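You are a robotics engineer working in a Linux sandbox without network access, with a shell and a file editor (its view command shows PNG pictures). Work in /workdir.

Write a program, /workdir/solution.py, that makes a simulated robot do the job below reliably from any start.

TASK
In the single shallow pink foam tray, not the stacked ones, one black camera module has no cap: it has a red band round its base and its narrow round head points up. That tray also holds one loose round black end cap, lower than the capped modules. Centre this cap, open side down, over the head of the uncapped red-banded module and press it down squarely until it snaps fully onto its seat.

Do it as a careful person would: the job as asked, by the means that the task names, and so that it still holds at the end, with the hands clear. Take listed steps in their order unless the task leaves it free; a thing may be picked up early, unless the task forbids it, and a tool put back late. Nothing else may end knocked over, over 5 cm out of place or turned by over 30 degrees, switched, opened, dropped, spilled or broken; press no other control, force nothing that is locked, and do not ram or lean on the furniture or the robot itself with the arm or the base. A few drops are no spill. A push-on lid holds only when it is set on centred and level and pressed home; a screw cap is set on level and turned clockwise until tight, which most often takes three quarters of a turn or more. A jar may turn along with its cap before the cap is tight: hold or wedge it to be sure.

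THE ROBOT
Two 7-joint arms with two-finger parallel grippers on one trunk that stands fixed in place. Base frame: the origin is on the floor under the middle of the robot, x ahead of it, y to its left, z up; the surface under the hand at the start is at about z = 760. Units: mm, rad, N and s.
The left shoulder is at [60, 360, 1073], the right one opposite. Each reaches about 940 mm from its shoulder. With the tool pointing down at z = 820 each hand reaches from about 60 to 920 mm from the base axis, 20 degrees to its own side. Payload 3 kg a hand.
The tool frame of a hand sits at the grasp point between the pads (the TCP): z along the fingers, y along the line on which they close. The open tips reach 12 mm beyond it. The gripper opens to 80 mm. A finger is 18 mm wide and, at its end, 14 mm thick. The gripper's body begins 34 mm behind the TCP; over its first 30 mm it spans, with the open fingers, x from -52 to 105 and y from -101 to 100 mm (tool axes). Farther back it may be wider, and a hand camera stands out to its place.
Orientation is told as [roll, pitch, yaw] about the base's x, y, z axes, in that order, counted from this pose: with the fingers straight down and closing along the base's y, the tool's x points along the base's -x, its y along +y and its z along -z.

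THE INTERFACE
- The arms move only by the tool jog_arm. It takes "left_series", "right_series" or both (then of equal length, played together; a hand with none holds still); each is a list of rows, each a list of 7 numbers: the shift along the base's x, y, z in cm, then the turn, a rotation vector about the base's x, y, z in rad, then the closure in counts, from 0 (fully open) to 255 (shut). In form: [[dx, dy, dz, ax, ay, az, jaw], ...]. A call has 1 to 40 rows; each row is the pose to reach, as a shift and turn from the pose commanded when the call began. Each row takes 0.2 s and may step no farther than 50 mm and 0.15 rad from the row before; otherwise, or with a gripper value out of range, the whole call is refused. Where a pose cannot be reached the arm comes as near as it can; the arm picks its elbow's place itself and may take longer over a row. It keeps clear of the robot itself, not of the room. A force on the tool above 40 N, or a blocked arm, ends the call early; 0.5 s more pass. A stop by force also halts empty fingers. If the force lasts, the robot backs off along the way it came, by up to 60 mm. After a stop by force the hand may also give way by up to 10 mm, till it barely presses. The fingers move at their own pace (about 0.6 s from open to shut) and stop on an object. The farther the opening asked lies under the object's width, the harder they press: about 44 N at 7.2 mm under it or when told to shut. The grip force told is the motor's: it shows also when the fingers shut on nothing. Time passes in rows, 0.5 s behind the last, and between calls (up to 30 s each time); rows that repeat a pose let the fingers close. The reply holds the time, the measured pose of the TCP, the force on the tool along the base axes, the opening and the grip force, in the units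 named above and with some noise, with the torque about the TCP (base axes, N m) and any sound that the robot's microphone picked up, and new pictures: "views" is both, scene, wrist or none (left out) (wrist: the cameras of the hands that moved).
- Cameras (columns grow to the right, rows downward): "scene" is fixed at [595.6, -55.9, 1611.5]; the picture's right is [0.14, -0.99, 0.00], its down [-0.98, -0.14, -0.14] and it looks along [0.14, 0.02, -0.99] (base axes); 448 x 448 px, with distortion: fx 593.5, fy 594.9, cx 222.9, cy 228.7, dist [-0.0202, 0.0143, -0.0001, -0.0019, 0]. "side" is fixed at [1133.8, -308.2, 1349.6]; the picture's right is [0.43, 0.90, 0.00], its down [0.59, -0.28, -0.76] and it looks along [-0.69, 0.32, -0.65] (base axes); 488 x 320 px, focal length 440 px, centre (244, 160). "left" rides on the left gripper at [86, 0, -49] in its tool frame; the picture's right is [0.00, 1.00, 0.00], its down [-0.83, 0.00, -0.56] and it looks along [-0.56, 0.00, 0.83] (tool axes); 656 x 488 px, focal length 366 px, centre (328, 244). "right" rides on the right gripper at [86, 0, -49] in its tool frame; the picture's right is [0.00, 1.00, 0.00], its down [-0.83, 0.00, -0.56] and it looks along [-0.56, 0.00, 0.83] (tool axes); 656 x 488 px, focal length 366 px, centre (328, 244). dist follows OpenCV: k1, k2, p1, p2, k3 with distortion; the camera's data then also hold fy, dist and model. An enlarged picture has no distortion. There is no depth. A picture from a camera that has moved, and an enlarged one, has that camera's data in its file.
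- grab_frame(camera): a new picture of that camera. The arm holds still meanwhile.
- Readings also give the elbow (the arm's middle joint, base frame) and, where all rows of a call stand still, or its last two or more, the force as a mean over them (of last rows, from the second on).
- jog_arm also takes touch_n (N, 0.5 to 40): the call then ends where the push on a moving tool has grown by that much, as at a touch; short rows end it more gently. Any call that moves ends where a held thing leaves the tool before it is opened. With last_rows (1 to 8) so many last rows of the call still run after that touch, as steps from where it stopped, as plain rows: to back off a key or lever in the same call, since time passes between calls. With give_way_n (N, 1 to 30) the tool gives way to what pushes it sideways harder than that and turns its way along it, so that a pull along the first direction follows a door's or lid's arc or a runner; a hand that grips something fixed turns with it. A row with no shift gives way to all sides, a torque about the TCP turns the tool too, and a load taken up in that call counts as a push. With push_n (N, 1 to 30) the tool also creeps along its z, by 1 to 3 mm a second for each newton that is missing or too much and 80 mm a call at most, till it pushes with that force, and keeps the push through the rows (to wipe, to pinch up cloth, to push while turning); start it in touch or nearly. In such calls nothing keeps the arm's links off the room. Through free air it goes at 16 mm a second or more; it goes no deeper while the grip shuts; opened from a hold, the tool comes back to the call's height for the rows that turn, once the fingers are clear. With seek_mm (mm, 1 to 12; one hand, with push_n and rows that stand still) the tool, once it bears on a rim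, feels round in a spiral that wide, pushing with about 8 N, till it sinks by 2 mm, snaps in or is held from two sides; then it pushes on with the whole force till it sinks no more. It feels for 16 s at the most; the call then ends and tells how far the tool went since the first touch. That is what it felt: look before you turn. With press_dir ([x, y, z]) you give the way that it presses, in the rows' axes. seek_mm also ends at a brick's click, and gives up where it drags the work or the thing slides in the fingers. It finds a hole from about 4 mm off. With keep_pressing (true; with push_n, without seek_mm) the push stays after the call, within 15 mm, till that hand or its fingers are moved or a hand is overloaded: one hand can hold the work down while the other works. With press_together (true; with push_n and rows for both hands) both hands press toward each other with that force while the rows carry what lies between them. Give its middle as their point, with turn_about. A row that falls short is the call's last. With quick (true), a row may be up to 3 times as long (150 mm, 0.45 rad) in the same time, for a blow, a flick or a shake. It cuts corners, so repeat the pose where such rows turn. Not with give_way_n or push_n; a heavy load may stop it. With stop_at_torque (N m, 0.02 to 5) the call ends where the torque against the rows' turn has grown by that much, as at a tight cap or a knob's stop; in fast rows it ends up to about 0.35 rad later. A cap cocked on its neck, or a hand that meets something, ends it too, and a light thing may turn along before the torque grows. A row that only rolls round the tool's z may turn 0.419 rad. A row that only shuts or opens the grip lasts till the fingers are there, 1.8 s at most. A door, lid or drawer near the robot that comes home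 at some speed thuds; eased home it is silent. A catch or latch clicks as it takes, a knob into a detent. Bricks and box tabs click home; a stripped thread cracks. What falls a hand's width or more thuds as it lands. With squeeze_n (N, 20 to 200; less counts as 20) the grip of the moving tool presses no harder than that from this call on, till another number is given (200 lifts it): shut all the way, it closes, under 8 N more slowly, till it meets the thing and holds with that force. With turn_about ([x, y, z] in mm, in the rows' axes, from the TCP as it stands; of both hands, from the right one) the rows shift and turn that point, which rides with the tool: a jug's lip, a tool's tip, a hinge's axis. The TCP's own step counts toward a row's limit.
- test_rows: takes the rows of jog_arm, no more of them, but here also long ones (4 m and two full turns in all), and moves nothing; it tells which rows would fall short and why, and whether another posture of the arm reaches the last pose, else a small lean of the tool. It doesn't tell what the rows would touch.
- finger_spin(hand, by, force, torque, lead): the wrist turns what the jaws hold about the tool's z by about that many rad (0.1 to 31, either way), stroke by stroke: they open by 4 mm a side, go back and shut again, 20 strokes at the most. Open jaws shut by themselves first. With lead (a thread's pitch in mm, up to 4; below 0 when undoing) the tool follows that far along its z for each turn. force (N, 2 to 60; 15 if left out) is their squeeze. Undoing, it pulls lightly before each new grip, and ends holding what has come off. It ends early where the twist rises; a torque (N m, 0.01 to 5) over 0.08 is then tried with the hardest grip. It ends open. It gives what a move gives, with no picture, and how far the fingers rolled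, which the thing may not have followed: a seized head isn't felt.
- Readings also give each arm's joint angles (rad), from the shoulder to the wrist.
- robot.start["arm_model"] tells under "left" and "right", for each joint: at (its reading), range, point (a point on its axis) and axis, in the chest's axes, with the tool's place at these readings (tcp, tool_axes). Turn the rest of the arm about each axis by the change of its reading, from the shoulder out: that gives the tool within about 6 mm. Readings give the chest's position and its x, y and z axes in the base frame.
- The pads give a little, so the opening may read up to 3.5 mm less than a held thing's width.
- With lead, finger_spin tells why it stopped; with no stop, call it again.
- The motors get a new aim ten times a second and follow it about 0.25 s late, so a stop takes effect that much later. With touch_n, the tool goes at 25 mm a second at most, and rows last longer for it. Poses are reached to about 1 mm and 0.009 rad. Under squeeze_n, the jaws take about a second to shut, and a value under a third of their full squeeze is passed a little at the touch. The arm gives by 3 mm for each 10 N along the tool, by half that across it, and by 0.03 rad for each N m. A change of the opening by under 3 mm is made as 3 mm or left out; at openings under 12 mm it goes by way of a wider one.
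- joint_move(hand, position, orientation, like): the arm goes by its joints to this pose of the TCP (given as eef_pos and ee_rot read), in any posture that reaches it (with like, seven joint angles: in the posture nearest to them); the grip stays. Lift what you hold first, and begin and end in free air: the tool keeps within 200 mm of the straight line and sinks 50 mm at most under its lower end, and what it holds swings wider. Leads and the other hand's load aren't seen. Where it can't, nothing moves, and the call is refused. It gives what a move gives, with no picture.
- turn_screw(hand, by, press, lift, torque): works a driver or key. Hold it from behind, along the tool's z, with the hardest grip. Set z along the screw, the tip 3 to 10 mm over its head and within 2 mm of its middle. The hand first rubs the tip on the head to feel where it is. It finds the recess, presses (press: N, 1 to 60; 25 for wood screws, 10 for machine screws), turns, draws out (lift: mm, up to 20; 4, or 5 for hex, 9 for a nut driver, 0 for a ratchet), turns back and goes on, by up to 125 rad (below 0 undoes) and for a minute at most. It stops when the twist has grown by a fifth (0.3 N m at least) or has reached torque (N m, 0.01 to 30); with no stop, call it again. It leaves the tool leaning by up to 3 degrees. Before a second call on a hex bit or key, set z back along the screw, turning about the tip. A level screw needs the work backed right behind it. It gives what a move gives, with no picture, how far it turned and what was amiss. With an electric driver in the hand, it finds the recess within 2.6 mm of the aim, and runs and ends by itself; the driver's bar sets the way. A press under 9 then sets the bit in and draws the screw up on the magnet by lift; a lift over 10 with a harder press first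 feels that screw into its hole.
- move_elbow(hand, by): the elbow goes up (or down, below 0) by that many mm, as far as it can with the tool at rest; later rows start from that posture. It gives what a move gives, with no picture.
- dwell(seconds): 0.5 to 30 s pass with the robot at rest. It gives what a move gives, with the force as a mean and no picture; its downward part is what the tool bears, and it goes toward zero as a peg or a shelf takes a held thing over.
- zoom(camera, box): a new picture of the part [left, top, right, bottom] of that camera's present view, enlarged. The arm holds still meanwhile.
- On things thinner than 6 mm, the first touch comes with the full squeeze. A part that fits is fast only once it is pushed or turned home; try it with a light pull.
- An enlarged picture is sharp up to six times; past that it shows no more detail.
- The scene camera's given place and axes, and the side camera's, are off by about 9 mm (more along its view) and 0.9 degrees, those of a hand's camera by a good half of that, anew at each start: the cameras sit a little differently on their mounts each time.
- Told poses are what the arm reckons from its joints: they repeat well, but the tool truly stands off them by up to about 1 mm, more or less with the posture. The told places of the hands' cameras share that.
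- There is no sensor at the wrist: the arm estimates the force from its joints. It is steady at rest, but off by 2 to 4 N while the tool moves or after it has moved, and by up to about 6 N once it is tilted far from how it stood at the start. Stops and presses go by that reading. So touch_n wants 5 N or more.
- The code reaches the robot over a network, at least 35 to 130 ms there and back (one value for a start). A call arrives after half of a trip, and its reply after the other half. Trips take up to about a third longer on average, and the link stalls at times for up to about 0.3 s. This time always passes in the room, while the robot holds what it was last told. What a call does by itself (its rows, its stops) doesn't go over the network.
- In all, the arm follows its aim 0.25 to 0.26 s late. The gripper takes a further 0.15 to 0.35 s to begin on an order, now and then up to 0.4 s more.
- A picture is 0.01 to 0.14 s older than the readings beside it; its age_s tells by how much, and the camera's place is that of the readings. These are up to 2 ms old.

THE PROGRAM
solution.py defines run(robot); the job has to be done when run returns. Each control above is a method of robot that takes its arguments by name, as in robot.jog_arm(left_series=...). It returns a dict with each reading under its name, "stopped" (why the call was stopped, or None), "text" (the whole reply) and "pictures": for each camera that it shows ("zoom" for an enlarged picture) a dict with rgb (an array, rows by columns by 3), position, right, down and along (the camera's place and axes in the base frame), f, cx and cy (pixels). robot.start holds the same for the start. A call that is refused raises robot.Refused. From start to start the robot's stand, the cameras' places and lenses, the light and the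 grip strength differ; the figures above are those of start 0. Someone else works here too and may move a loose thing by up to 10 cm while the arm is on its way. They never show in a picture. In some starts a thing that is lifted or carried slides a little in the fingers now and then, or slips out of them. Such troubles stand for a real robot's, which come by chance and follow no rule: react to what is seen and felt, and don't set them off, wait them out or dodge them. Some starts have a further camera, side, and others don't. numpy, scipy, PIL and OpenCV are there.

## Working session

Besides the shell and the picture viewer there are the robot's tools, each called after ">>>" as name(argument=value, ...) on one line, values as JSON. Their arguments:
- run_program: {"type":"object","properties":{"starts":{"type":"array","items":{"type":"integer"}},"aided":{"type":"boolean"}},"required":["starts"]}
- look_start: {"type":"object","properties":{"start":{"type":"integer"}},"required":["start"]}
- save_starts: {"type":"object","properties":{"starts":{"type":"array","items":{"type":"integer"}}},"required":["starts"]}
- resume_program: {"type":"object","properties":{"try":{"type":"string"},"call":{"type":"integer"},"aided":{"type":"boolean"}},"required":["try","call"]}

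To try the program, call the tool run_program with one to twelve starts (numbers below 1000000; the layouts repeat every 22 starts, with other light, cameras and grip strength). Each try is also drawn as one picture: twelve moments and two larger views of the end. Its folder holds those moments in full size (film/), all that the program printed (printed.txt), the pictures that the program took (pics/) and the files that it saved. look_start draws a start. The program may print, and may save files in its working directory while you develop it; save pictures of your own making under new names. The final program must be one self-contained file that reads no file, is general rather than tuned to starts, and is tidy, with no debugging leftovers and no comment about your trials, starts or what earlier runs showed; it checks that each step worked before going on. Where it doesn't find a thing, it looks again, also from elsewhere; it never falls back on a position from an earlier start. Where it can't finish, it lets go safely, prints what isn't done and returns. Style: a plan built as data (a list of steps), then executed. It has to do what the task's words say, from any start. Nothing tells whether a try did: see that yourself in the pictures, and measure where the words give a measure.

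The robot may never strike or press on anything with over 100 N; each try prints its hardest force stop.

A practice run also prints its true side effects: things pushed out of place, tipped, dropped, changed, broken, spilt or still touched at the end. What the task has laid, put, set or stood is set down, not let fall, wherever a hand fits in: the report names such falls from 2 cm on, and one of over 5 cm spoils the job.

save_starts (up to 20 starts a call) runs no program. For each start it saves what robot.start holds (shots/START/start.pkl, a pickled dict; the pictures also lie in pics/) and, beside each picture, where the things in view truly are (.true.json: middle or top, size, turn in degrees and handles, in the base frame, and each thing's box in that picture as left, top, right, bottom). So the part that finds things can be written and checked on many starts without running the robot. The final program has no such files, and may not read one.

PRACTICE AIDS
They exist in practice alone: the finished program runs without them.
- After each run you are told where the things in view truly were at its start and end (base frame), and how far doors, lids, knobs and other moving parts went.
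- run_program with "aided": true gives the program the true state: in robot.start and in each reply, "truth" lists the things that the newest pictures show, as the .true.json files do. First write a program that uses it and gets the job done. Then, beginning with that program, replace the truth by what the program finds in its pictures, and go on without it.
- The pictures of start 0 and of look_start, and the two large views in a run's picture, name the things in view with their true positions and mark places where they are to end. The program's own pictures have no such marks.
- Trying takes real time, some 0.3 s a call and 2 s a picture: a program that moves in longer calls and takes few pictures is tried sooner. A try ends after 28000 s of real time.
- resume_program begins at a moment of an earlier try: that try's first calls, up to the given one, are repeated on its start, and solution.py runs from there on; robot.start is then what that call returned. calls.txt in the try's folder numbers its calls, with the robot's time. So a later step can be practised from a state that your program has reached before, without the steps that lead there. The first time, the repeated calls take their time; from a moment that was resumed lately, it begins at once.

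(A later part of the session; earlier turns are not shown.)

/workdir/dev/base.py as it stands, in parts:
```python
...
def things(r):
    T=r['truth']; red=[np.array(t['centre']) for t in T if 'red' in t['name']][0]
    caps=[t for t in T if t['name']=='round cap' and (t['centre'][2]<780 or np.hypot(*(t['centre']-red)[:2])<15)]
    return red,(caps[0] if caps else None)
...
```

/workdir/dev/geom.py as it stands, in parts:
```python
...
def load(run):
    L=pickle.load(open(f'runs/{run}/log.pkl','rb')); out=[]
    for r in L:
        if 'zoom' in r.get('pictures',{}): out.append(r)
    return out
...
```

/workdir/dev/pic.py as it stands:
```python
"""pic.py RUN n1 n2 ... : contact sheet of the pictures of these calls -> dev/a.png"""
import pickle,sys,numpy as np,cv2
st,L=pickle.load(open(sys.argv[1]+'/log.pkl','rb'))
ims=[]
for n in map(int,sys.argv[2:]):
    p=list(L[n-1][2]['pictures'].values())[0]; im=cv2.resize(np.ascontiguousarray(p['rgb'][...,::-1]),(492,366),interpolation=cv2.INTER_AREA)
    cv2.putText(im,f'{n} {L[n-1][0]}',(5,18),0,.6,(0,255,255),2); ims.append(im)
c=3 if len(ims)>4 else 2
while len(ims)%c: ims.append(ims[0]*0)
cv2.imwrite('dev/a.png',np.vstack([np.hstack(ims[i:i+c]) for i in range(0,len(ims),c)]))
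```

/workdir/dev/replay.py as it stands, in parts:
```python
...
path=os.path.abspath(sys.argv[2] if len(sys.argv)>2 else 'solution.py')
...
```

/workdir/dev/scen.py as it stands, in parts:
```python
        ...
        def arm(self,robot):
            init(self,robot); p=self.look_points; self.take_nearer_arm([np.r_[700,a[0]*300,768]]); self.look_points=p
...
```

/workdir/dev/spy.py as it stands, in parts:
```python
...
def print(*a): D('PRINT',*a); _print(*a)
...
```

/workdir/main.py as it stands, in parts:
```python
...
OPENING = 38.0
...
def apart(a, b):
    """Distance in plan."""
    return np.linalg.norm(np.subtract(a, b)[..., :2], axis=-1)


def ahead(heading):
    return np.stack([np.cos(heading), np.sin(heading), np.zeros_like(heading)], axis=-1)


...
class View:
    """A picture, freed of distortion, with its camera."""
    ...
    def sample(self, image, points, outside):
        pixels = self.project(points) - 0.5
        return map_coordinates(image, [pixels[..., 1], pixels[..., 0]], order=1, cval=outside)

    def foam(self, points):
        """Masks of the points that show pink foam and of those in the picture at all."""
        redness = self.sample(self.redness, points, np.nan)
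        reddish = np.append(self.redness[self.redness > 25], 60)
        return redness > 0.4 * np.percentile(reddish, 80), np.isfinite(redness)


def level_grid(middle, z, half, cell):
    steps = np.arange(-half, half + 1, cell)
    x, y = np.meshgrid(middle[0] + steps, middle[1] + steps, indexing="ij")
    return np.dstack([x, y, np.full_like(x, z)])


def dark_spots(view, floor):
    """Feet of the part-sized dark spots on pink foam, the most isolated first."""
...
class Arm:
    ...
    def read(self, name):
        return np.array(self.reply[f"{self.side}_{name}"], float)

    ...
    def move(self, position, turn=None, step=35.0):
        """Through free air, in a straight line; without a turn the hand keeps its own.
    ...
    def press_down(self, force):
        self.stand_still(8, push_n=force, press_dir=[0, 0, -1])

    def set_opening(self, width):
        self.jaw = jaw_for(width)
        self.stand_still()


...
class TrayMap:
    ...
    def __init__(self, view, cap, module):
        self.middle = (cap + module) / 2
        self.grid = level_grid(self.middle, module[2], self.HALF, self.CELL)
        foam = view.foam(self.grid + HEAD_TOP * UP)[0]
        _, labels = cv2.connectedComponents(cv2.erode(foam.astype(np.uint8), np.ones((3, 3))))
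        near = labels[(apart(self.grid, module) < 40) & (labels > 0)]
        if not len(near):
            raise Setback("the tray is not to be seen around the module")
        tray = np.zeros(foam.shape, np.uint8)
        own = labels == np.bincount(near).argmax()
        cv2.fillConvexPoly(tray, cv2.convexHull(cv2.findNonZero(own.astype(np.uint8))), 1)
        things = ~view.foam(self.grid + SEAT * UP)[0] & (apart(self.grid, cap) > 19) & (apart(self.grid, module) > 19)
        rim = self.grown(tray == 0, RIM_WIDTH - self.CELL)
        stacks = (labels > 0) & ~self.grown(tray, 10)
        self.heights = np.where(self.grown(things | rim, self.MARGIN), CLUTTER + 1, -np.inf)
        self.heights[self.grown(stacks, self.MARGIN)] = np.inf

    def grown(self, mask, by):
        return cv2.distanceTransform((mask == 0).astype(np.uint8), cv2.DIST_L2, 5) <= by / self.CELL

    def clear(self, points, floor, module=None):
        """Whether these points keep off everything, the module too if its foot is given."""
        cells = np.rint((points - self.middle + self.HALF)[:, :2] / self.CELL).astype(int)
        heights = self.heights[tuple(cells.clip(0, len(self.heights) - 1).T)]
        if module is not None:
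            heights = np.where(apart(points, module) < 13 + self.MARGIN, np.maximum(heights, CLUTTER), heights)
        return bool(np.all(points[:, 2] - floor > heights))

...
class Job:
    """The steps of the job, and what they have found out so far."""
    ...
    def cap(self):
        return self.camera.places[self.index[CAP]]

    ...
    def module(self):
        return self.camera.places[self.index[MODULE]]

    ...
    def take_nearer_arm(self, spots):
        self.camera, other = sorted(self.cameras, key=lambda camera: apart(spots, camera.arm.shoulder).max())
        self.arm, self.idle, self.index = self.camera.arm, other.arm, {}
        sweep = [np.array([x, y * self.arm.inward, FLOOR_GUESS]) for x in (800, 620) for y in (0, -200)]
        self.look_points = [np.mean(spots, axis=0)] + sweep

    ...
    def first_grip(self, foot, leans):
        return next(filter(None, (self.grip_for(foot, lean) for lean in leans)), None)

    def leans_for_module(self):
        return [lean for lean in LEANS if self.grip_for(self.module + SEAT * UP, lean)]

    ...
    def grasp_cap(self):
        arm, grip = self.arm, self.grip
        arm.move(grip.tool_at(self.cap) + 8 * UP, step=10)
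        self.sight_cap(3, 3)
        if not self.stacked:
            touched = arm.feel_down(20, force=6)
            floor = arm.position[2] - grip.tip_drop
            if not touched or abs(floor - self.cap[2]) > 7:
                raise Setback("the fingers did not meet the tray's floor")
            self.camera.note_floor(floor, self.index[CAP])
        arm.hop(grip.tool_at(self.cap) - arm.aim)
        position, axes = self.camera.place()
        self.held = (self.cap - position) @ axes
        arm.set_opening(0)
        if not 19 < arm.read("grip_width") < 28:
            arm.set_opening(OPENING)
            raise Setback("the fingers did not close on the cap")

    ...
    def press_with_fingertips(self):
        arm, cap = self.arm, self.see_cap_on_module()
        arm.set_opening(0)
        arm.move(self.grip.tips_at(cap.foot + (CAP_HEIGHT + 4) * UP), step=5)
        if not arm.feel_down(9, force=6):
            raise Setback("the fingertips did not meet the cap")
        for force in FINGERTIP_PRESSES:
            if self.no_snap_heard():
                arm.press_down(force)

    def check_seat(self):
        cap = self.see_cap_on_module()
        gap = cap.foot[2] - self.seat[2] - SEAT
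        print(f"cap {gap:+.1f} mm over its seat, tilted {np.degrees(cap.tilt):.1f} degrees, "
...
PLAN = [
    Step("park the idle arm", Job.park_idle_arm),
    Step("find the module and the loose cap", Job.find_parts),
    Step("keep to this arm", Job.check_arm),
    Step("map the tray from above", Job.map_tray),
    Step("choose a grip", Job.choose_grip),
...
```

>>> run_program(starts=[0,1,2,4,6], aided=true)

```text
start 0: the program ran to its end; ended at 359 s after 250 calls; force stops 0; side effects: none; picture: runs/022_start0/film.png
truly, at the start (base frame, mm): red-banded reject module middle [790.0, -100.0, 778.0], turned -90.0 degrees; round cap middle [757.0, -251.0, 785.0], turned 80.0 degrees; round cap middle [764.0, -216.0, 785.0], turned -150.0 degrees; camera module middle [757.0, -251.0, 778.0], turned 80.0 degrees; camera module middle [764.0, -216.0, 778.0], turned -150.0 degrees; round cap middle [800.0, -10.0, 774.0], turned -90.0 degrees; round cap middle [789.0, -253.0, 785.0], turned -140.0 degrees; round cap middle [798.0, -208.0, 785.0], turned -145.0 degrees; camera module middle [789.0, -253.0, 778.0], turned -140.0 degrees; camera module middle [798.0, -208.0, 778.0], turned -145.0 degrees; camera module middle [878.0, -336.0, 823.0], turned -97.0 degrees; camera module middle [878.0, -369.0, 823.0], turned -81.0 degrees; foam stacking tray middle [960.0, 377.0, 918.0], turned -90.0 degrees; foam channel tray middle [959.0, 392.0, 953.0], turned -88.0 degrees; foam stacking tray middle [931.0, 359.0, 782.0], turned -88.0 degrees; foam stacking tray middle [964.0, 374.0, 872.0], turned -91.0 degrees
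truly, at the end (base frame, mm): red-banded reject module middle [794.0, -97.0, 778.0], turned -90.0 degrees; round cap middle [794.0, -97.0, 785.0], turned -96.0 degrees; round cap middle [801.0, -207.0, 785.0], turned -145.0 degrees; round cap middle [767.0, -214.0, 785.0], turned -150.0 degrees; camera module middle [801.0, -207.0, 778.0], turned -145.0 degrees; camera module middle [767.0, -214.0, 778.0], turned -150.0 degrees; round cap middle [760.0, -249.0, 785.0], turned 80.0 degrees; round cap middle [792.0, -252.0, 785.0], turned -140.0 degrees; camera module middle [760.0, -249.0, 778.0], turned 80.0 degrees; camera module middle [792.0, -252.0, 778.0], turned -140.0 degrees; foam work tray middle [933.0, -100.0, 774.0], turned -90.0 degrees; camera module middle [878.0, -336.0, 823.0], turned -97.0 degrees; camera module middle [912.0, -336.0, 823.0], turned -93.0 degrees; camera module middle [945.0, -336.0, 823.0], turned -93.0 degrees; camera module middle [979.0, -337.0, 823.0], turned -90.0 degrees; round cap middle [1049.0, -258.0, 785.0], turned -165.0 degrees
scenario ('deaf',)
could not confirm that the cap is seated: the cap does not lie squarely over the head
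could not confirm that the cap is seated: the cap does not lie squarely over the head
could not confirm that the cap is seated: the cap does not lie squarely over the head
could not confirm that the cap is seated: the cap does not lie squarely over the head
could not confirm that the cap is seated: the cap does not lie squarely over the head
could not confirm that the cap is seated: the cap does not lie squarely over the head
could not confirm that the cap is seated: the cap does not lie squarely over the head
could not confirm that the cap is seated: the cap does not lie squarely over the head
not done: the cap is not known to be snapped onto the red-banded module

start 1: the program ran to its end; ended at 101 s after 80 calls; force stops 0; side effects: none; picture: runs/022_start1/film.png
truly, at the start (base frame, mm): red-banded reject module middle [740.0, -50.0, 778.0], turned -90.0 degrees; round cap middle [707.0, -201.0, 785.0], turned 80.0 degrees; camera module middle [707.0, -201.0, 778.0], turned 80.0 degrees; round cap middle [714.0, -166.0, 785.0], turned -150.0 degrees; round cap middle [739.0, -203.0, 785.0], turned -140.0 degrees; camera module middle [714.0, -166.0, 778.0], turned -150.0 degrees; camera module middle [739.0, -203.0, 778.0], turned -140.0 degrees; round cap middle [748.0, -158.0, 785.0], turned -145.0 degrees; camera module middle [748.0, -158.0, 778.0], turned -145.0 degrees; camera module middle [828.0, -286.0, 823.0], turned -97.0 degrees; camera module middle [828.0, -319.0, 823.0], turned -81.0 degrees; camera module middle [827.0, -353.0, 823.0], turned -88.0 degrees; camera module middle [826.0, -386.0, 823.0], turned -84.0 degrees; camera module middle [827.0, -420.0, 823.0], turned -87.0 degrees; camera module middle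 [862.0, -286.0, 823.0], turned -93.0 degrees; camera module middle [861.0, -319.0, 823.0], turned -90.0 degrees
truly, at the end (base frame, mm): red-banded reject module middle [739.0, -51.0, 778.0], turned -90.0 degrees; round cap middle [739.0, -51.0, 785.0], turned -97.0 degrees; round cap middle [714.0, -166.0, 785.0], turned -150.0 degrees; round cap middle [748.0, -158.0, 785.0], turned -145.0 degrees; camera module middle [714.0, -166.0, 778.0], turned -150.0 degrees; camera module middle [748.0, -158.0, 778.0], turned -145.0 degrees; round cap middle [707.0, -201.0, 785.0], turned 80.0 degrees; round cap middle [739.0, -203.0, 785.0], turned -140.0 degrees; camera module middle [707.0, -201.0, 778.0], turned 80.0 degrees; camera module middle [739.0, -203.0, 778.0], turned -140.0 degrees; foam work tray middle [881.0, -51.0, 774.0], turned -90.0 degrees; camera module middle [828.0, -286.0, 823.0], turned -97.0 degrees; camera module middle [862.0, -286.0, 823.0], turned -93.0 degrees; camera module middle [828.0, -319.0, 823.0], turned -81.0 degrees; round cap middle [997.0, -209.0, 785.0], turned -165.0 degrees; camera module middle [997.0, -209.0, 778.0], turned -165.0 degrees
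scenario ('weak2',)
could not confirm that the cap is seated: the cap does not lie squarely over the head
cap -0.0 mm over its seat, tilted 0.3 degrees, snap heard
done: the cap is snapped onto the red-banded module

start 2: the program ran to its end; ended at 193 s after 102 calls; force stops 0; side effects: none; picture: runs/022_start2/film.png
truly, at the start (base frame, mm): red-banded reject module middle [790.0, -50.0, 778.0], turned -90.0 degrees; round cap middle [757.0, -201.0, 785.0], turned 80.0 degrees; camera module middle [757.0, -201.0, 778.0], turned 80.0 degrees; round cap middle [764.0, -166.0, 785.0], turned -150.0 degrees; round cap middle [789.0, -203.0, 785.0], turned -140.0 degrees; camera module middle [764.0, -166.0, 778.0], turned -150.0 degrees; camera module middle [789.0, -203.0, 778.0], turned -140.0 degrees; round cap middle [798.0, -158.0, 785.0], turned -145.0 degrees; camera module middle [878.0, -286.0, 823.0], turned -97.0 degrees; camera module middle [878.0, -319.0, 823.0], turned -81.0 degrees; camera module middle [798.0, -158.0, 778.0], turned -145.0 degrees; camera module middle [877.0, -353.0, 823.0], turned -88.0 degrees; camera module middle [876.0, -386.0, 823.0], turned -84.0 degrees; camera module middle [877.0, -420.0, 823.0], turned -87.0 degrees; camera module middle [911.0, -319.0, 823.0], turned -90.0 degrees; camera module middle [912.0, -286.0, 823.0], turned -93.0 degrees
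truly, at the end (base frame, mm): red-banded reject module middle [790.0, -45.0, 778.0], turned -90.0 degrees; round cap middle [868.0, 101.0, 774.0], turned -85.0 degrees; foam work tray middle [931.0, -46.0, 774.0], turned -91.0 degrees; round cap middle [797.0, -153.0, 785.0], turned -145.0 degrees; round cap middle [763.0, -161.0, 785.0], turned -151.0 degrees; camera module middle [797.0, -153.0, 778.0], turned -145.0 degrees; camera module middle [763.0, -161.0, 778.0], turned -151.0 degrees; round cap middle [756.0, -196.0, 785.0], turned 80.0 degrees; round cap middle [788.0, -198.0, 785.0], turned -141.0 degrees; camera module middle [756.0, -196.0, 778.0], turned 80.0 degrees; camera module middle [788.0, -198.0, 778.0], turned -141.0 degrees; round cap middle [1090.0, -57.0, 785.0], turned 159.0 degrees; camera module middle [878.0, -286.0, 823.0], turned -97.0 degrees; camera module middle [1090.0, -57.0, 778.0], turned 159.0 degrees; camera module middle [912.0, -286.0, 823.0], turned -93.0 degrees; camera module middle [945.0, -286.0, 823.0], turned -93.0 degrees
scenario [('arm', 1), ('reloc', 'cap', 66, 55, 'choose a grip')]
could not go over the cap: the cap is no longer where it was
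could not choose a grip: the hand has no room or no reach at the cap
could not choose a grip: the hand has no room or no reach at the cap
could not choose a grip: the hand has no room or no reach at the cap
could not choose a grip: the hand has no room or no reach at the cap
could not choose a grip: the hand has no room or no reach at the cap
could not choose a grip: the hand has no room or no reach at the cap
could not choose a grip: the hand has no room or no reach at the cap
not done: the cap is not known to be snapped onto the red-banded module

start 4: the program ran to its end; ended at 185 s after 115 calls; force stops 0; side effects: none; picture: runs/022_start4/film.png
truly, at the start (base frame, mm): red-banded reject module middle [740.0, -50.0, 778.0], turned -90.0 degrees; round cap middle [707.0, -201.0, 785.0], turned 80.0 degrees; round cap middle [714.0, -166.0, 785.0], turned -150.0 degrees; camera module middle [707.0, -201.0, 778.0], turned 80.0 degrees; camera module middle [714.0, -166.0, 778.0], turned -150.0 degrees; round cap middle [739.0, -203.0, 785.0], turned -140.0 degrees; round cap middle [748.0, -158.0, 785.0], turned -145.0 degrees; camera module middle [739.0, -203.0, 778.0], turned -140.0 degrees; camera module middle [748.0, -158.0, 778.0], turned -145.0 degrees; foam channel tray middle [909.0, 442.0, 953.0], turned -88.0 degrees; foam stacking tray middle [910.0, 427.0, 918.0], turned -90.0 degrees; round cap middle [750.0, 40.0, 774.0], turned -90.0 degrees; foam stacking tray middle [914.0, 424.0, 872.0], turned -91.0 degrees; camera module middle [828.0, -286.0, 823.0], turned -97.0 degrees; foam stacking tray middle [881.0, 409.0, 782.0], turned -88.0 degrees; foam stacking tray middle [910.0, 420.0, 827.0], turned -90.0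 degrees
truly, at the end (base frame, mm): red-banded reject module middle [729.0, -118.0, 778.0], turned -89.0 degrees; round cap middle [729.0, -118.0, 785.0], turned -113.0 degrees; round cap middle [714.0, -166.0, 785.0], turned -150.0 degrees; round cap middle [748.0, -158.0, 785.0], turned -145.0 degrees; camera module middle [714.0, -166.0, 778.0], turned -150.0 degrees; camera module middle [748.0, -158.0, 778.0], turned -145.0 degrees; round cap middle [707.0, -201.0, 785.0], turned 80.0 degrees; round cap middle [739.0, -203.0, 785.0], turned -140.0 degrees; camera module middle [707.0, -201.0, 778.0], turned 80.0 degrees; camera module middle [739.0, -203.0, 778.0], turned -140.0 degrees; foam work tray middle [881.0, -51.0, 774.0], turned -90.0 degrees; camera module middle [828.0, -286.0, 823.0], turned -97.0 degrees; camera module middle [862.0, -286.0, 823.0], turned -93.0 degrees; camera module middle [828.0, -319.0, 823.0], turned -81.0 degrees; camera module middle [895.0, -286.0, 823.0], turned -93.0 degrees; camera module middle [861.0, -319.0, 823.0], turned -90.0 degrees
scenario ('weak',)
could not carry the cap to the module: a move was stopped (stopped in row 5 (left hand): the held thing left the tool; the commanded pose is now the measured one)
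cap +1.4 mm over its seat, tilted 0.3 degrees, no snap heard
could not DEV weak: the cap is not home
could not confirm that the cap is seated: the cap does not lie squarely over the head
cap +0.2 mm over its seat, tilted 0.2 degrees, snap heard
done: the cap is snapped onto the red-banded module

start 6: the program ran to its end; ended at 76 s after 58 calls; force stops 0; side effects: none; picture: runs/022_start6/film.png
truly, at the start (base frame, mm): red-banded reject module middle [790.0, -100.0, 778.0], turned -90.0 degrees; round cap middle [800.0, -10.0, 774.0], turned -90.0 degrees; round cap middle [757.0, -251.0, 785.0], turned 80.0 degrees; round cap middle [764.0, -216.0, 785.0], turned -150.0 degrees; camera module middle [757.0, -251.0, 778.0], turned 80.0 degrees; camera module middle [764.0, -216.0, 778.0], turned -150.0 degrees; round cap middle [789.0, -253.0, 785.0], turned -140.0 degrees; round cap middle [798.0, -208.0, 785.0], turned -145.0 degrees; camera module middle [789.0, -253.0, 778.0], turned -140.0 degrees; round cap middle [951.0, 223.0, 965.0], turned 128.0 degrees; camera module middle [798.0, -208.0, 778.0], turned -145.0 degrees; round cap middle [950.0, 251.0, 965.0], turned 139.0 degrees
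truly, at the end (base frame, mm): red-banded reject module middle [791.0, -99.0, 778.0], turned -90.0 degrees; round cap middle [791.0, -99.0, 785.0], turned -96.0 degrees; round cap middle [764.0, -216.0, 785.0], turned -150.0 degrees; round cap middle [798.0, -208.0, 785.0], turned -145.0 degrees; camera module middle [764.0, -216.0, 778.0], turned -150.0 degrees; camera module middle [798.0, -208.0, 778.0], turned -145.0 degrees; round cap middle [757.0, -251.0, 785.0], turned 80.0 degrees; round cap middle [789.0, -253.0, 785.0], turned -140.0 degrees; camera module middle [757.0, -251.0, 778.0], turned 80.0 degrees; camera module middle [789.0, -253.0, 778.0], turned -140.0 degrees; foam work tray middle [931.0, -101.0, 774.0], turned -90.0 degrees; camera module middle [878.0, -336.0, 823.0], turned -97.0 degrees; camera module middle [912.0, -336.0, 823.0], turned -93.0 degrees; camera module middle [878.0, -369.0, 823.0], turned -81.0 degrees; camera module middle [945.0, -336.0, 823.0], turned -93.0 degrees; camera module middle [911.0, -369.0, 823.0], turned -90.0 degrees
scenario [('arm', 1), ('easy', 840)]
could not keep to this arm: the other arm is nearer to them
cap +0.0 mm over its seat, tilted 0.3 degrees, snap heard
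done: the cap is snapped onto the red-banded module
```

```bash
cd /workdir; grep -E "STEP|PRINT" runs/022_start4/detail.txt | cut -c1-150 | sed -n 2,26p; cut -c1-170 runs/022_start1/detail.txt | sed -n '/STEP press the cap home with the f/,/STEP come to rest/p' | head -24; grep -n zoom runs/022_start1/calls.txt | sed -n '/^4[0-9]\|^5[0-3]/p' | tr '\n' ' '
```

```text
STEP park the idle arm None 
STEP find the module and the loose cap None [([740.0, -50.0, 778.0], 0), ([750.0, 40.0, 774.0], 0)]
STEP keep to this arm None [([740.0, -50.0, 778.0], 0), ([750.0, 40.0, 774.0], 0)]
STEP map the tray from above None [([740.0, -50.0, 778.0], 0), ([750.0, 40.0, 774.0], 0)]
STEP choose a grip None [([740.0, -50.0, 778.0], 0), ([750.0, 40.0, 774.0], 0)]
STEP go over the cap [-25.  22.] [([740.0, -50.0, 778.0], 0), ([750.0, 40.0, 774.0], 0)]
STEP grasp the cap [-25.  22.] [([740.0, -50.0, 778.0], 0), ([750.0, 40.0, 774.0], 0)]
STEP lift the cap [-25.  22.] [([740.0, -50.0, 778.0], 0), ([750.0, 39.0, 774.0], 1)]
STEP carry the cap to the module [-25.  22.] [([740.0, -50.0, 778.0], 0), ([750.0, 38.0, 802.0], 1)]
PRINT could not carry the cap to the module: a move was stopped (stopped in row 5 (left hand): the held thing left the tool; the commanded pose is now
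STEP come to rest [-25.  22.] [([739.0, -55.0, 778.0], 0), ([739.0, 10.0, 774.0], 0)]
STEP take the hand away [-25.  22.] [([729.0, -119.0, 778.0], 0), ([739.0, 10.0, 774.0], 0)]
STEP park the idle arm [-25.  22.] [([729.0, -119.0, 778.0], 0), ([739.0, 10.0, 774.0], 0)]
STEP find the module and the loose cap [-25.  22.] [([729.0, -119.0, 778.0], 0), ([739.0, 10.0, 774.0], 0)]
STEP keep to this arm [-25.  22.] [([729.0, -119.0, 778.0], 0), ([739.0, 10.0, 774.0], 0)]
STEP map the tray from above [-25.  22.] [([729.0, -119.0, 778.0], 0), ([739.0, 10.0, 774.0], 0)]
STEP choose a grip [-25.  22.] [([729.0, -119.0, 778.0], 0), ([739.0, 10.0, 774.0], 0)]
STEP go over the cap [-27.  22.] [([729.0, -119.0, 778.0], 0), ([739.0, 10.0, 774.0], 0)]
STEP grasp the cap [-27.  22.] [([729.0, -119.0, 778.0], 0), ([739.0, 10.0, 774.0], 0)]
STEP lift the cap [-27.  22.] [([729.0, -119.0, 778.0], 0), ([738.0, 9.0, 775.0], 1)]
STEP carry the cap to the module [-27.  22.] [([729.0, -119.0, 778.0], 0), ([738.0, 9.0, 802.0], 1)]
STEP centre the cap and set it over the head [-66.  22.] [([729.0, -119.0, 778.0], 0), ([719.0, -95.0, 800.0], 6)]
STEP DEV weak [-66.  22.] [([729.0, -119.0, 778.0], 0), ([729.0, -118.0, 786.0], 0)]
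PRINT cap +1.4 mm over its seat, tilted 0.3 degrees, no snap heard
PRINT could not DEV weak: the cap is not home
STEP press the cap home with the fingertips [25. 22.] [([740.0, -50.0, 778.0], 0), ([740.0, -50.0, 786.0], 0)]
#52 t60.4 r [737.3, -50.8, 817.4] [0.0, 0.382, -2.712] F [-1.3, 1.7, -1.0] w 37.5 q4 1.609   
     fit CAP [738.98 -50.78 780.62] tilt [ 0.2 -0.2] q 0.86
#54 t62.5 r [737.3, -50.7, 817.3] [0.0, 0.382, -2.712] F [-1.1, 1.6, -0.8] w 0.0 q4 1.609   
#55 t63.9 r [741.8, -49.2, 809.2] [0.0, 0.382, -2.712] F [-1.0, 1.6, 0.1] w 0.0 q4 1.58   
#56 t66.2 r [742.2, -48.9, 806.3] [0.0, 0.38, -2.712] F [-1.2, 1.8, 0.4] w 0.0 q4 1.574 {'touch_n': 6}  stopped in row 9 (right hand): the force on the tool changed by as
#57 t68.3 r [743.5, -48.4, 804.0] [0.001, 0.392, -2.713] F [-2.1, 0.7, 20.3] w 0.0 q4 1.569 {'push_n': 20, 'press_dir': [0, 0, -1]} snap 
STEP confirm that the cap is seated [25. 22.] [([741.0, -50.0, 777.0], 0), ([741.0, -50.0, 784.0], 0)]
#58 t69.5 r [742.0, -49.2, 805.2] [0.0, 0.38, -2.712] F [-1.2, 0.8, 0.7] w 0.0 q4 1.574   
#59 t70.6 r [743.5, -48.1, 817.6] [0.0, 0.382, -2.712] F [-1.3, 0.6, -0.5] w 0.0 q4 1.58   
PRINT could not confirm that the cap is seated: the cap does not lie squarely over the head
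STEP come to rest [25. 22.] [([739.0, -51.0, 778.0], 0), ([739.0, -51.0, 785.0], 0)]
41:41 49.1 s zoom 43:43 51.1 s zoom 49:49 56.0 s zoom 53:53 60.4 s zoom 
```

```bash
cd /workdir; python dev/pic.py runs/022_start1 53 60; python - <<'E'
import cv2
a=cv2.imread('dev/a.png')
import glob
f=cv2.imread('runs/022_start2/film.png'); print(f.shape,a.shape)
E
```

```text
(1000, 1280, 3) (366, 984, 3)
```

View /workdir/dev/a.png

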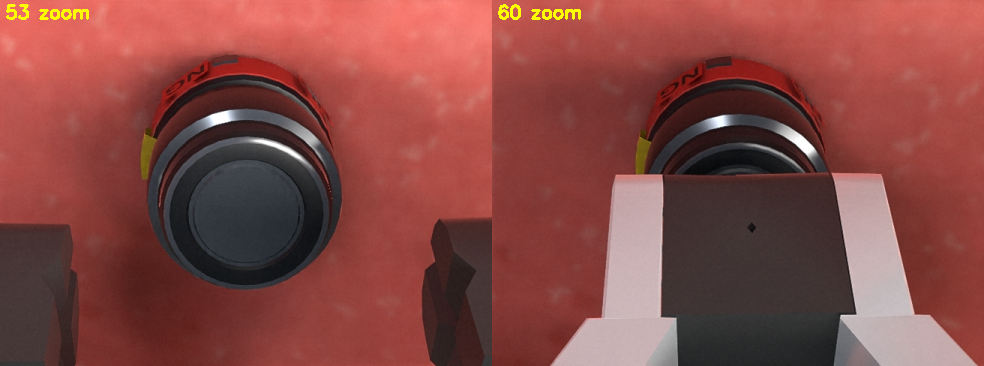

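```bash
cd /workdir; cp main.py /tmp/m_old.py; python - <<'E'
s=open('main.py').read()
def rep(a,b):
    global s
    assert s.count(a)==1,(s.count(a),a)
    s=s.replace(a,b)
rep('''        arm.set_opening(0)
        arm.move(self.grip.tips_at''','''        above = arm.position
        arm.set_opening(0)
        arm.move(self.grip.tips_at''')
rep('''                arm.press_down(force)

''','''                arm.press_down(force)
        arm.move(above)
        arm.set_opening(OPENING)

''')
open('main.py','w').write(s)
E
cat dev/replay.py; cat > dev/cover.py <<'E'
import pickle,sys,numpy as np
sys.path.insert(0,'.')
import main as m
def job_for(run):
    s,L=pickle.load(open(run+'/log.pkl','rb'))
    class R:
        start=s; Refused=KeyError; i=0
        def __getattr__(self,n):
            def f(**k):
                r=L[self.i][2]; assert L[self.i][0]==n,(self.i,n,L[self.i][0]); self.i+=1; return r
            return f
    j=m.Job(R())
    if len(sys.argv)>3: j.take_nearer_arm([np.r_[700,int(sys.argv[3])*300,768]])
    for st in m.PLAN[:4]: st.action(j)
    return j
j=job_for(sys.argv[1]); what=sys.argv[2]
M=j.module.copy(); C=j.cap.copy(); print(M.round(),C.round())
O=M if what=='mod' else C
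for dx in range(100,-101,-10):
    row=''
    for dy in range(100,-101,-10):
        p=O+np.r_[dx,dy,0]
        disc=np.vstack([r*m.ahead(np.arange(12)*np.pi/6) for r in (0,9)])
        if np.hypot(dx,dy)>101: row+='  '; continue
        if not j.map.clear(p+disc,p[2]): row+=' #'; continue
        ok=''
        for cam in j.cameras:
            j.arm=cam.arm
            if what=='mod':
                j.camera.places[j.index[m.MODULE]]=p; ok+=cam.arm.side[0] if j.leans_for_module() else ''
            else: ok+=cam.arm.side[0] if j.first_grip(p,m.LEANS) else ''
        row+=' '+{'rl':'.','r':'r','l':'l','':'X'}[ok]
    print(int(round(O[0]+dx)),row)
E
python dev/cover.py runs/022_start0 mod; python dev/cover.py runs/022_start1 mod; python dev/cover.py runs/022_start2 mod 1
```

```text
"""Smoke test: feed logged replies (in order, by call name) to solution.py."""
import pickle,sys,runpy,os,tempfile
st,L=pickle.load(open(sys.argv[1]+'/log.pkl','rb'))
path=os.path.abspath(sys.argv[2] if len(sys.argv)>2 else 'solution.py')
class End(BaseException): pass
class R:
    class Refused(Exception): pass
    start=st; i=0
    def __getattr__(s,name):
        def call(**kw):
            while R.i<len(L) and L[R.i][0]!=name: R.i+=1
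            if R.i>=len(L): raise End
            R.i+=1; return L[R.i-1][2]
        return call
os.chdir('/tmp')
try: runpy.run_path(path)['run'](R())
except End: print('log ended')
print('used',R.i,'of',len(L))
[ 791. -101.  765.] [801. -11. 767.]
891                    r r #                  
881              r r r r r # # r r            
871          r r r r r r r r # # r # #        
861        r r r r r r r r r r r r r r r      
851      . . . r r r r r # r r r r r r r r    
841      . . . . . r r # # # r r r r r r r    
831    . . . . . . . . r # r r r r r r r r r  
821    . . . . . . . . . r r r r r r r r r r  
811    . . . . . . . . . . r r r r r r r r #  
801  . . . . . . . . . . . . . r r r r r # # #
791  . . . . . . . . . . . . . . r r r r X # #
781  . . . . . . . . . . . . . . . r r r r # #
771    . . . . . . . . . . . . . . . . r r #  
761    . . . . . . . . . . . . . . . . . X #  
751    . . . . . . . . . . . . . . . . X X X  
741      # # # # # # # # # # # # # # # # #    
731      # # # # # # # # # # # # # # # # #    
721        # # # # # # # # # # # # # # #      
711          # # # # # # # # # # # # #        
701              # # # # # # # # #            
691                    # # #                  
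[740. -50. 767.] [749.  40. 768.]
840                    . . .                  
830              . . . . . . . . .            
820          . . . . . . . . . . . . r        
810        . . . . . . . . . . . . . . .      
800      . . . . . . . . . . . . . . . . r    
790      . . . . . . . . . . . . . . . . .    
780    . . . . . . . . . . . . . . . . . . .  
770    . . . . . . . . . . . . . . . . . r r  
760    . . . . . . . . . . . . . . . . r r #  
750  . . . . . . . . . . . . . . . . . . # # #
740  . . . . . . . . . . . . . . . . . . # # #
730  . . . . . . . . . . . . . . . . . . X # #
720    . . . . . . . . . . . . . . . . . X #  
710    . . . . . . . . . . . . . . . . X X #  
700    . . . . . . . . . . . . . . . . X X X  
690      # # # # # # # # # # # # # # # # #    
680      # # # # # # # # # # # # # # # # #    
670        # # # # # # # # # # # # # # #      
660          # # # # # # # # # # # # #        
650              # # # # # # # # #            
640                    # # #                  Traceback (most recent call last):
  File "/workdir/dev/cover.py", line 16, in <module>
    j=job_for(sys.argv[1]); what=sys.argv[2]
  File "/workdir/dev/cover.py", line 14, in job_for
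    for st in m.PLAN[:4]: st.action(j)
                          ~~~~~~~~~^^^
  File "/workdir/main.py", line 623, in find_parts
    arm.move(stand, Rotation.identity())
    ~~~~~~~~^^^^^^^^^^^^^^^^^^^^^^^^^^^^
  File "/workdir/main.py", line 370, in move
    self.glide(positions[rows], None if turn is None else Rotation.from_euler("xyz", angles[rows]))
    ~~~~~~~~~~^^^^^^^^^^^^^^^^^^^^^^^^^^^^^^^^^^^^^^^^^^^^^^^^^^^^^^^^^^^^^^^^^^^^^^^^^^^^^^^^^^^^^
  File "/workdir/main.py", line 357, in glide
    if self.jog(positions, turns):
       ~~~~~~~~^^^^^^^^^^^^^^^^^^
  File "/workdir/main.py", line 349, in jog
    self.reply = self.robot.jog_arm(**{f"{self.side}_series": rows.tolist()}, **options)
                 ~~~~~~~~~~~~~~~~~~^^^^^^^^^^^^^^^^^^^^^^^^^^^^^^^^^^^^^^^^^^^^^^^^^^^^^
  File "/workdir/dev/cover.py", line 10, in f
    r=L[self.i][2]; assert L[self.i][0]==n,(self.i,n,L[self.i][0]); self.i+=1; return r
                           ^^^^^^^^^^^^^^^
AssertionError: (3, 'jog_arm', 'grab_frame')
```

```bash
cd /workdir; cat > dev/mapview.py <<'E'
import pickle,sys,numpy as np,cv2
sys.path.insert(0,'.')
import main as m
ims=[]
for run in sys.argv[1:]:
    s,L=pickle.load(open(run+'/log.pkl','rb'))
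    class R:
        start=s; Refused=KeyError; i=0
        def __getattr__(self,n):
            def f(**k):
                r=L[self.i][2]; assert L[self.i][0]==n,(self.i,n,L[self.i][0]); self.i+=1; return r
            return f
    rb=R(); j=m.Job(rb)
    for st in m.PLAN[:4]: st.action(j)
    rgb=L[rb.i-1][2]['pictures'][j.arm.side]['rgb'][...,::-1]
    h=j.map.heights; im=np.where(h<0,255,np.where(h<100,128,0)).astype(np.uint8)[::-1,::-1]
    ims.append(np.hstack([rgb,cv2.cvtColor(cv2.resize(im,(488,488),interpolation=0),cv2.COLOR_GRAY2BGR)]))
cv2.imwrite('dev/a.png',np.vstack(ims))
E
python dev/mapview.py runs/022_start0 runs/022_start1
```

```text
(no output)
```

View /workdir/dev/a.png

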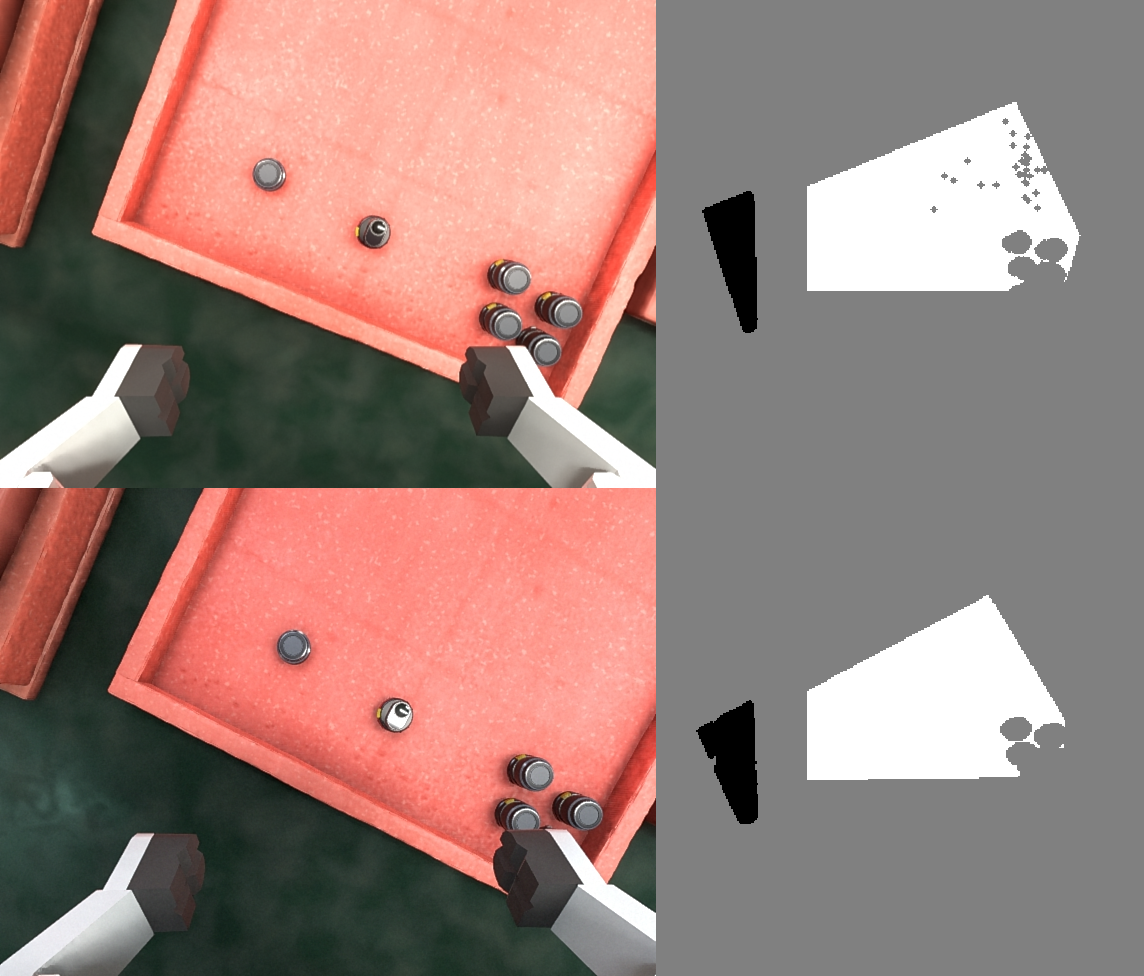

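>>> save_starts(starts=[20,21,22,23,24,25,26,27,28,29,30,31,32,33,34,35,36,37,38,39])

```text
shots/20: start.pkl, pics/000_scene.true.json, pics/000_right.true.json, pics/000_left.true.json, pics/000_side.true.json
shots/21: start.pkl, pics/000_scene.true.json, pics/000_right.true.json, pics/000_left.true.json, pics/000_side.true.json
shots/22: start.pkl, pics/000_scene.true.json, pics/000_right.true.json, pics/000_left.true.json, pics/000_side.true.json
shots/23: start.pkl, pics/000_scene.true.json, pics/000_right.true.json, pics/000_left.true.json, pics/000_side.true.json
shots/24: start.pkl, pics/000_scene.true.json, pics/000_right.true.json, pics/000_left.true.json, pics/000_side.true.json
shots/25: start.pkl, pics/000_scene.true.json, pics/000_right.true.json, pics/000_left.true.json, pics/000_side.true.json
shots/26: start.pkl, pics/000_scene.true.json, pics/000_right.true.json, pics/000_left.true.json, pics/000_side.true.json
shots/27: start.pkl, pics/000_scene.true.json, pics/000_right.true.json, pics/000_left.true.json, pics/000_side.true.json
shots/28: start.pkl, pics/000_scene.true.json, pics/000_right.true.json, pics/000_left.true.json, pics/000_side.true.json
shots/29: start.pkl, pics/000_scene.true.json, pics/000_right.true.json, pics/000_left.true.json, pics/000_side.true.json
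shots/30: start.pkl, pics/000_scene.true.json, pics/000_right.true.json, pics/000_left.true.json, pics/000_side.true.json
shots/31: start.pkl, pics/000_scene.true.json, pics/000_right.true.json, pics/000_left.true.json, pics/000_side.true.json
shots/32: start.pkl, pics/000_scene.true.json, pics/000_right.true.json, pics/000_left.true.json, pics/000_side.true.json
shots/33: start.pkl, pics/000_scene.true.json, pics/000_right.true.json, pics/000_left.true.json, pics/000_side.true.json
shots/34: start.pkl, pics/000_scene.true.json, pics/000_right.true.json, pics/000_left.true.json, pics/000_side.true.json
shots/35: start.pkl, pics/000_scene.true.json, pics/000_right.true.json, pics/000_left.true.json, pics/000_side.true.json
shots/36: start.pkl, pics/000_scene.true.json, pics/000_right.true.json, pics/000_left.true.json, pics/000_side.true.json
shots/37: start.pkl, pics/000_scene.true.json, pics/000_right.true.json, pics/000_left.true.json, pics/000_side.true.json
shots/38: start.pkl, pics/000_scene.true.json, pics/000_right.true.json, pics/000_left.true.json, pics/000_side.true.json
shots/39: start.pkl, pics/000_scene.true.json, pics/000_right.true.json, pics/000_left.true.json, pics/000_side.true.json
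```

>>> save_starts(starts=[40,41,42,43,44,45,46,47,48,49,50,51,52,53,54,55,56,57,58,59])

```text
shots/40: start.pkl, pics/000_scene.true.json, pics/000_right.true.json, pics/000_left.true.json, pics/000_side.true.json
shots/41: start.pkl, pics/000_scene.true.json, pics/000_right.true.json, pics/000_left.true.json, pics/000_side.true.json
shots/42: start.pkl, pics/000_scene.true.json, pics/000_right.true.json, pics/000_left.true.json, pics/000_side.true.json
shots/43: start.pkl, pics/000_scene.true.json, pics/000_right.true.json, pics/000_left.true.json, pics/000_side.true.json
shots/44: start.pkl, pics/000_scene.true.json, pics/000_right.true.json, pics/000_left.true.json, pics/000_side.true.json
shots/45: start.pkl, pics/000_scene.true.json, pics/000_right.true.json, pics/000_left.true.json, pics/000_side.true.json
shots/46: start.pkl, pics/000_scene.true.json, pics/000_right.true.json, pics/000_left.true.json, pics/000_side.true.json
shots/47: start.pkl, pics/000_scene.true.json, pics/000_right.true.json, pics/000_left.true.json, pics/000_side.true.json
shots/48: start.pkl, pics/000_scene.true.json, pics/000_right.true.json, pics/000_left.true.json, pics/000_side.true.json
shots/49: start.pkl, pics/000_scene.true.json, pics/000_right.true.json, pics/000_left.true.json, pics/000_side.true.json
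shots/50: start.pkl, pics/000_scene.true.json, pics/000_right.true.json, pics/000_left.true.json, pics/000_side.true.json
shots/51: start.pkl, pics/000_scene.true.json, pics/000_right.true.json, pics/000_left.true.json, pics/000_side.true.json
shots/52: start.pkl, pics/000_scene.true.json, pics/000_right.true.json, pics/000_left.true.json, pics/000_side.true.json
shots/53: start.pkl, pics/000_scene.true.json, pics/000_right.true.json, pics/000_left.true.json, pics/000_side.true.json
shots/54: start.pkl, pics/000_scene.true.json, pics/000_right.true.json, pics/000_left.true.json, pics/000_side.true.json
shots/55: start.pkl, pics/000_scene.true.json, pics/000_right.true.json, pics/000_left.true.json, pics/000_side.true.json
shots/56: start.pkl, pics/000_scene.true.json, pics/000_right.true.json, pics/000_left.true.json, pics/000_side.true.json
shots/57: start.pkl, pics/000_scene.true.json, pics/000_right.true.json, pics/000_left.true.json, pics/000_side.true.json
shots/58: start.pkl, pics/000_scene.true.json, pics/000_right.true.json, pics/000_left.true.json, pics/000_side.true.json
shots/59: start.pkl, pics/000_scene.true.json, pics/000_right.true.json, pics/000_left.true.json, pics/000_side.true.json
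```

```bash
cd /workdir; cat > dev/expo.py <<'E'
import pickle,sys,numpy as np,json,glob,cv2
sys.path.insert(0,'.')
import main as m
rows=[];ims={}
for k in range(60):
    s=pickle.load(open(f'shots/{k}/start.pkl','rb'))
    red=None
    for f in glob.glob(f'shots/{k}/pics/*.true.json'):
        T=json.load(open(f)); T=T if isinstance(T,list) else T.get('things',T)
        red=red or next((t['centre'] for t in T if 'red' in t['name']),None)
    M=np.r_[red[:2],768.]
    g=m.level_grid(M+[80,20,0],768,55,2.).reshape(-1,3); g=g[m.apart(g,M+[10,90,0])>35]
    for cam in ('right','left','scene'):
        v=m.View(s['pictures'][cam])
        px=np.stack([v.sample(v.rgb[...,c].astype(float),g,np.nan) for c in range(3)],1); px=px[np.isfinite(px[:,0])]
        px=px[px[:,0]-px[:,1]>12]
        if len(px)<300: continue
        thr=0.4*np.percentile(np.append(v.redness[v.redness>25],60),80)
        r=px[:,0]-px[:,1]
        rows.append((np.median(r)/thr,k,cam,np.median(px,0).round(),round(np.percentile(r,5)),round(thr))); ims[k,cam]=v.rgb
rows.sort(key=lambda r:r[0])
print(len(rows))
for r in rows[:10]+rows[-2:]: print(round(r[0],2),*r[1:])
print([ (round(r[0],2),)+r[1:] for r in rows if r[1]==0])
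d=sorted(rows,key=lambda r:r[3][0])[:3]; print(d)
sel=rows[:3]+d
cv2.imwrite('dev/a.png',np.vstack([np.hstack([cv2.resize(ims[r[1],r[2]],(400,300))[...,::-1] for r in sel[i:i+3]]) for i in (0,3)]))
E
python dev/expo.py
```

```text
180
0.61 37 right [244. 215. 193.] 13 31
0.66 0 left [68. 47. 42.] 13 33
0.83 16 left [66. 43. 41.] 13 30
0.96 10 right [91. 61. 54.] 13 32
1.13 8 left [87. 54. 54.] 13 30
1.18 15 left [136. 111. 105.] 13 36
1.18 0 right [254. 211. 194.] 18 33
1.25 18 left [254. 209. 196.] 16 34
1.35 27 right [150. 118. 110.] 14 34
1.36 54 right [218. 173. 168.] 13 28
2.85 3 left [254. 130. 118.] 116 43
2.98 9 left [246. 121. 112.] 119 42
[(np.float64(0.66), 0, 'left', array([68., 47., 42.]), 13, 33), (np.float64(1.18), 0, 'right', array([254., 211., 194.]), 18, 33), (np.float64(2.33), 0, 'scene', array([238., 144., 128.]), 88, 40)]
[(np.float64(0.8314453590160701), 16, 'left', array([66., 43., 41.]), 13, 30), (np.float64(0.6557260913710911), 0, 'left', array([68., 47., 42.]), 13, 33), (np.float64(1.1320229609650974), 8, 'left', array([87., 54., 54.]), 13, 30)]
```

View /workdir/dev/a.png

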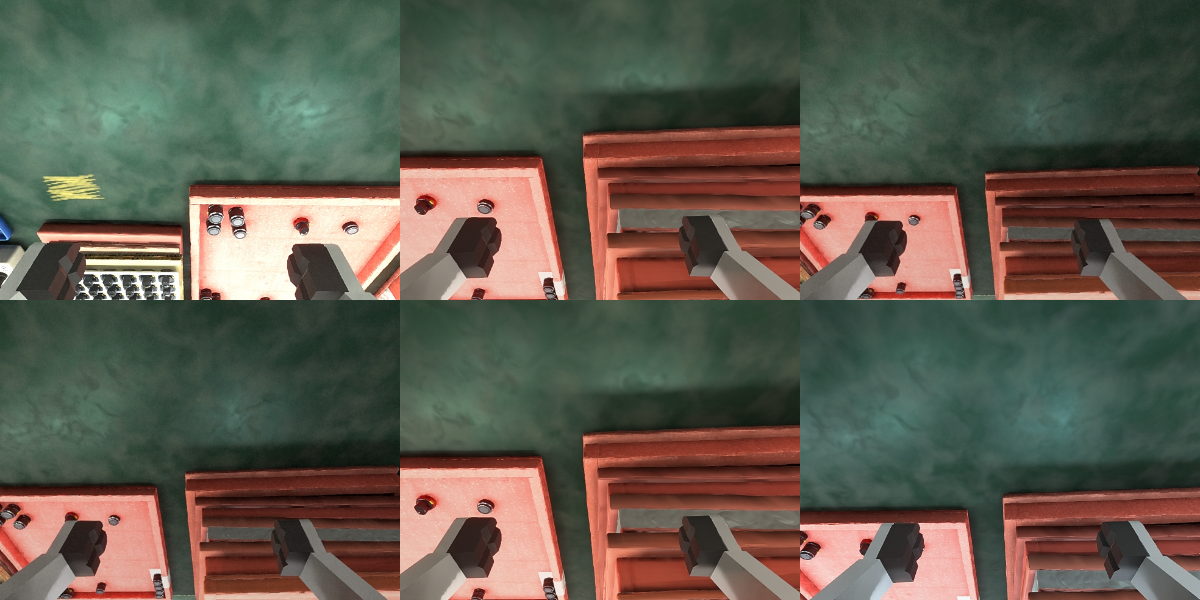

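```bash
cd /workdir; python - <<'E'
s=open('main.py').read()
def rep(a,b):
    global s
    assert s.count(a)==1,(s.count(a),a)
    s=s.replace(a,b)
rep('''        redness = self.sample(self.redness, points, np.nan)
        reddish = np.append(self.redness[self.redness > 25], 60)
        return redness > 0.4 * np.percentile(reddish, 80), np.isfinite(redness)
''','''        reddish = np.append(self.redness[self.redness > 25], 60)
        overexposed = self.rgb[..., 0] > 244
        excess = self.sample(self.redness - np.where(overexposed, 10, 0.4 * np.percentile(reddish, 80)), points, np.nan)
        return excess > 0, np.isfinite(excess)
''')
rep('''        rim = self.grown(''','''        things = cv2.morphologyEx(things.astype(np.uint8), cv2.MORPH_OPEN, np.ones((3, 3))) > 0
        rim = self.grown(''')
open('main.py','w').write(s)
E
cat > dev/spots.py <<'E'
import pickle,sys,numpy as np,json,glob,importlib
sys.path.insert(0,'.'); sys.path.insert(0,'/tmp')
import main as new, m_old as old
for name,m in (('old',old),('new',new)):
    res={}
    for k in range(60):
        s=pickle.load(open(f'shots/{k}/start.pkl','rb'))
        red=None
        for f in glob.glob(f'shots/{k}/pics/*.true.json'):
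            T=json.load(open(f)); T=T if isinstance(T,list) else T.get('things',T)
            red=red or next((t['centre'] for t in T if 'red' in t['name']),None)
        M=np.r_[red[:2],768.]; C=M+[10,90,0]
        for cam in ('scene','right','left'):
            sp=m.dark_spots(m.View(s['pictures'][cam]),768)
            rk=[next((i for i,p in enumerate(sp) if m.apart(p,X)<(35 if cam=='scene' else 18)),None) for X in (M,C)]
            res.setdefault(cam,[]).append((k,rk))
    for cam,r in res.items():
        print(name,cam,'both in top2',sum(None not in x and max(x)<2 for k,x in r),'mod found',sum(x[0] is not None for k,x in r),'cap found',sum(x[1] is not None for k,x in r), [(k,x) for k,x in r if cam=='scene' and (None in x or max(x)>1)])
E
python dev/spots.py; python dev/mapview.py runs/022_start0 runs/022_start4
```

```text
old scene both in top2 60 mod found 60 cap found 60 []
old right both in top2 25 mod found 38 cap found 38 []
old left both in top2 16 mod found 23 cap found 48 []
new scene both in top2 60 mod found 60 cap found 60 []
new right both in top2 25 mod found 37 cap found 39 []
new left both in top2 16 mod found 23 cap found 48 []
```

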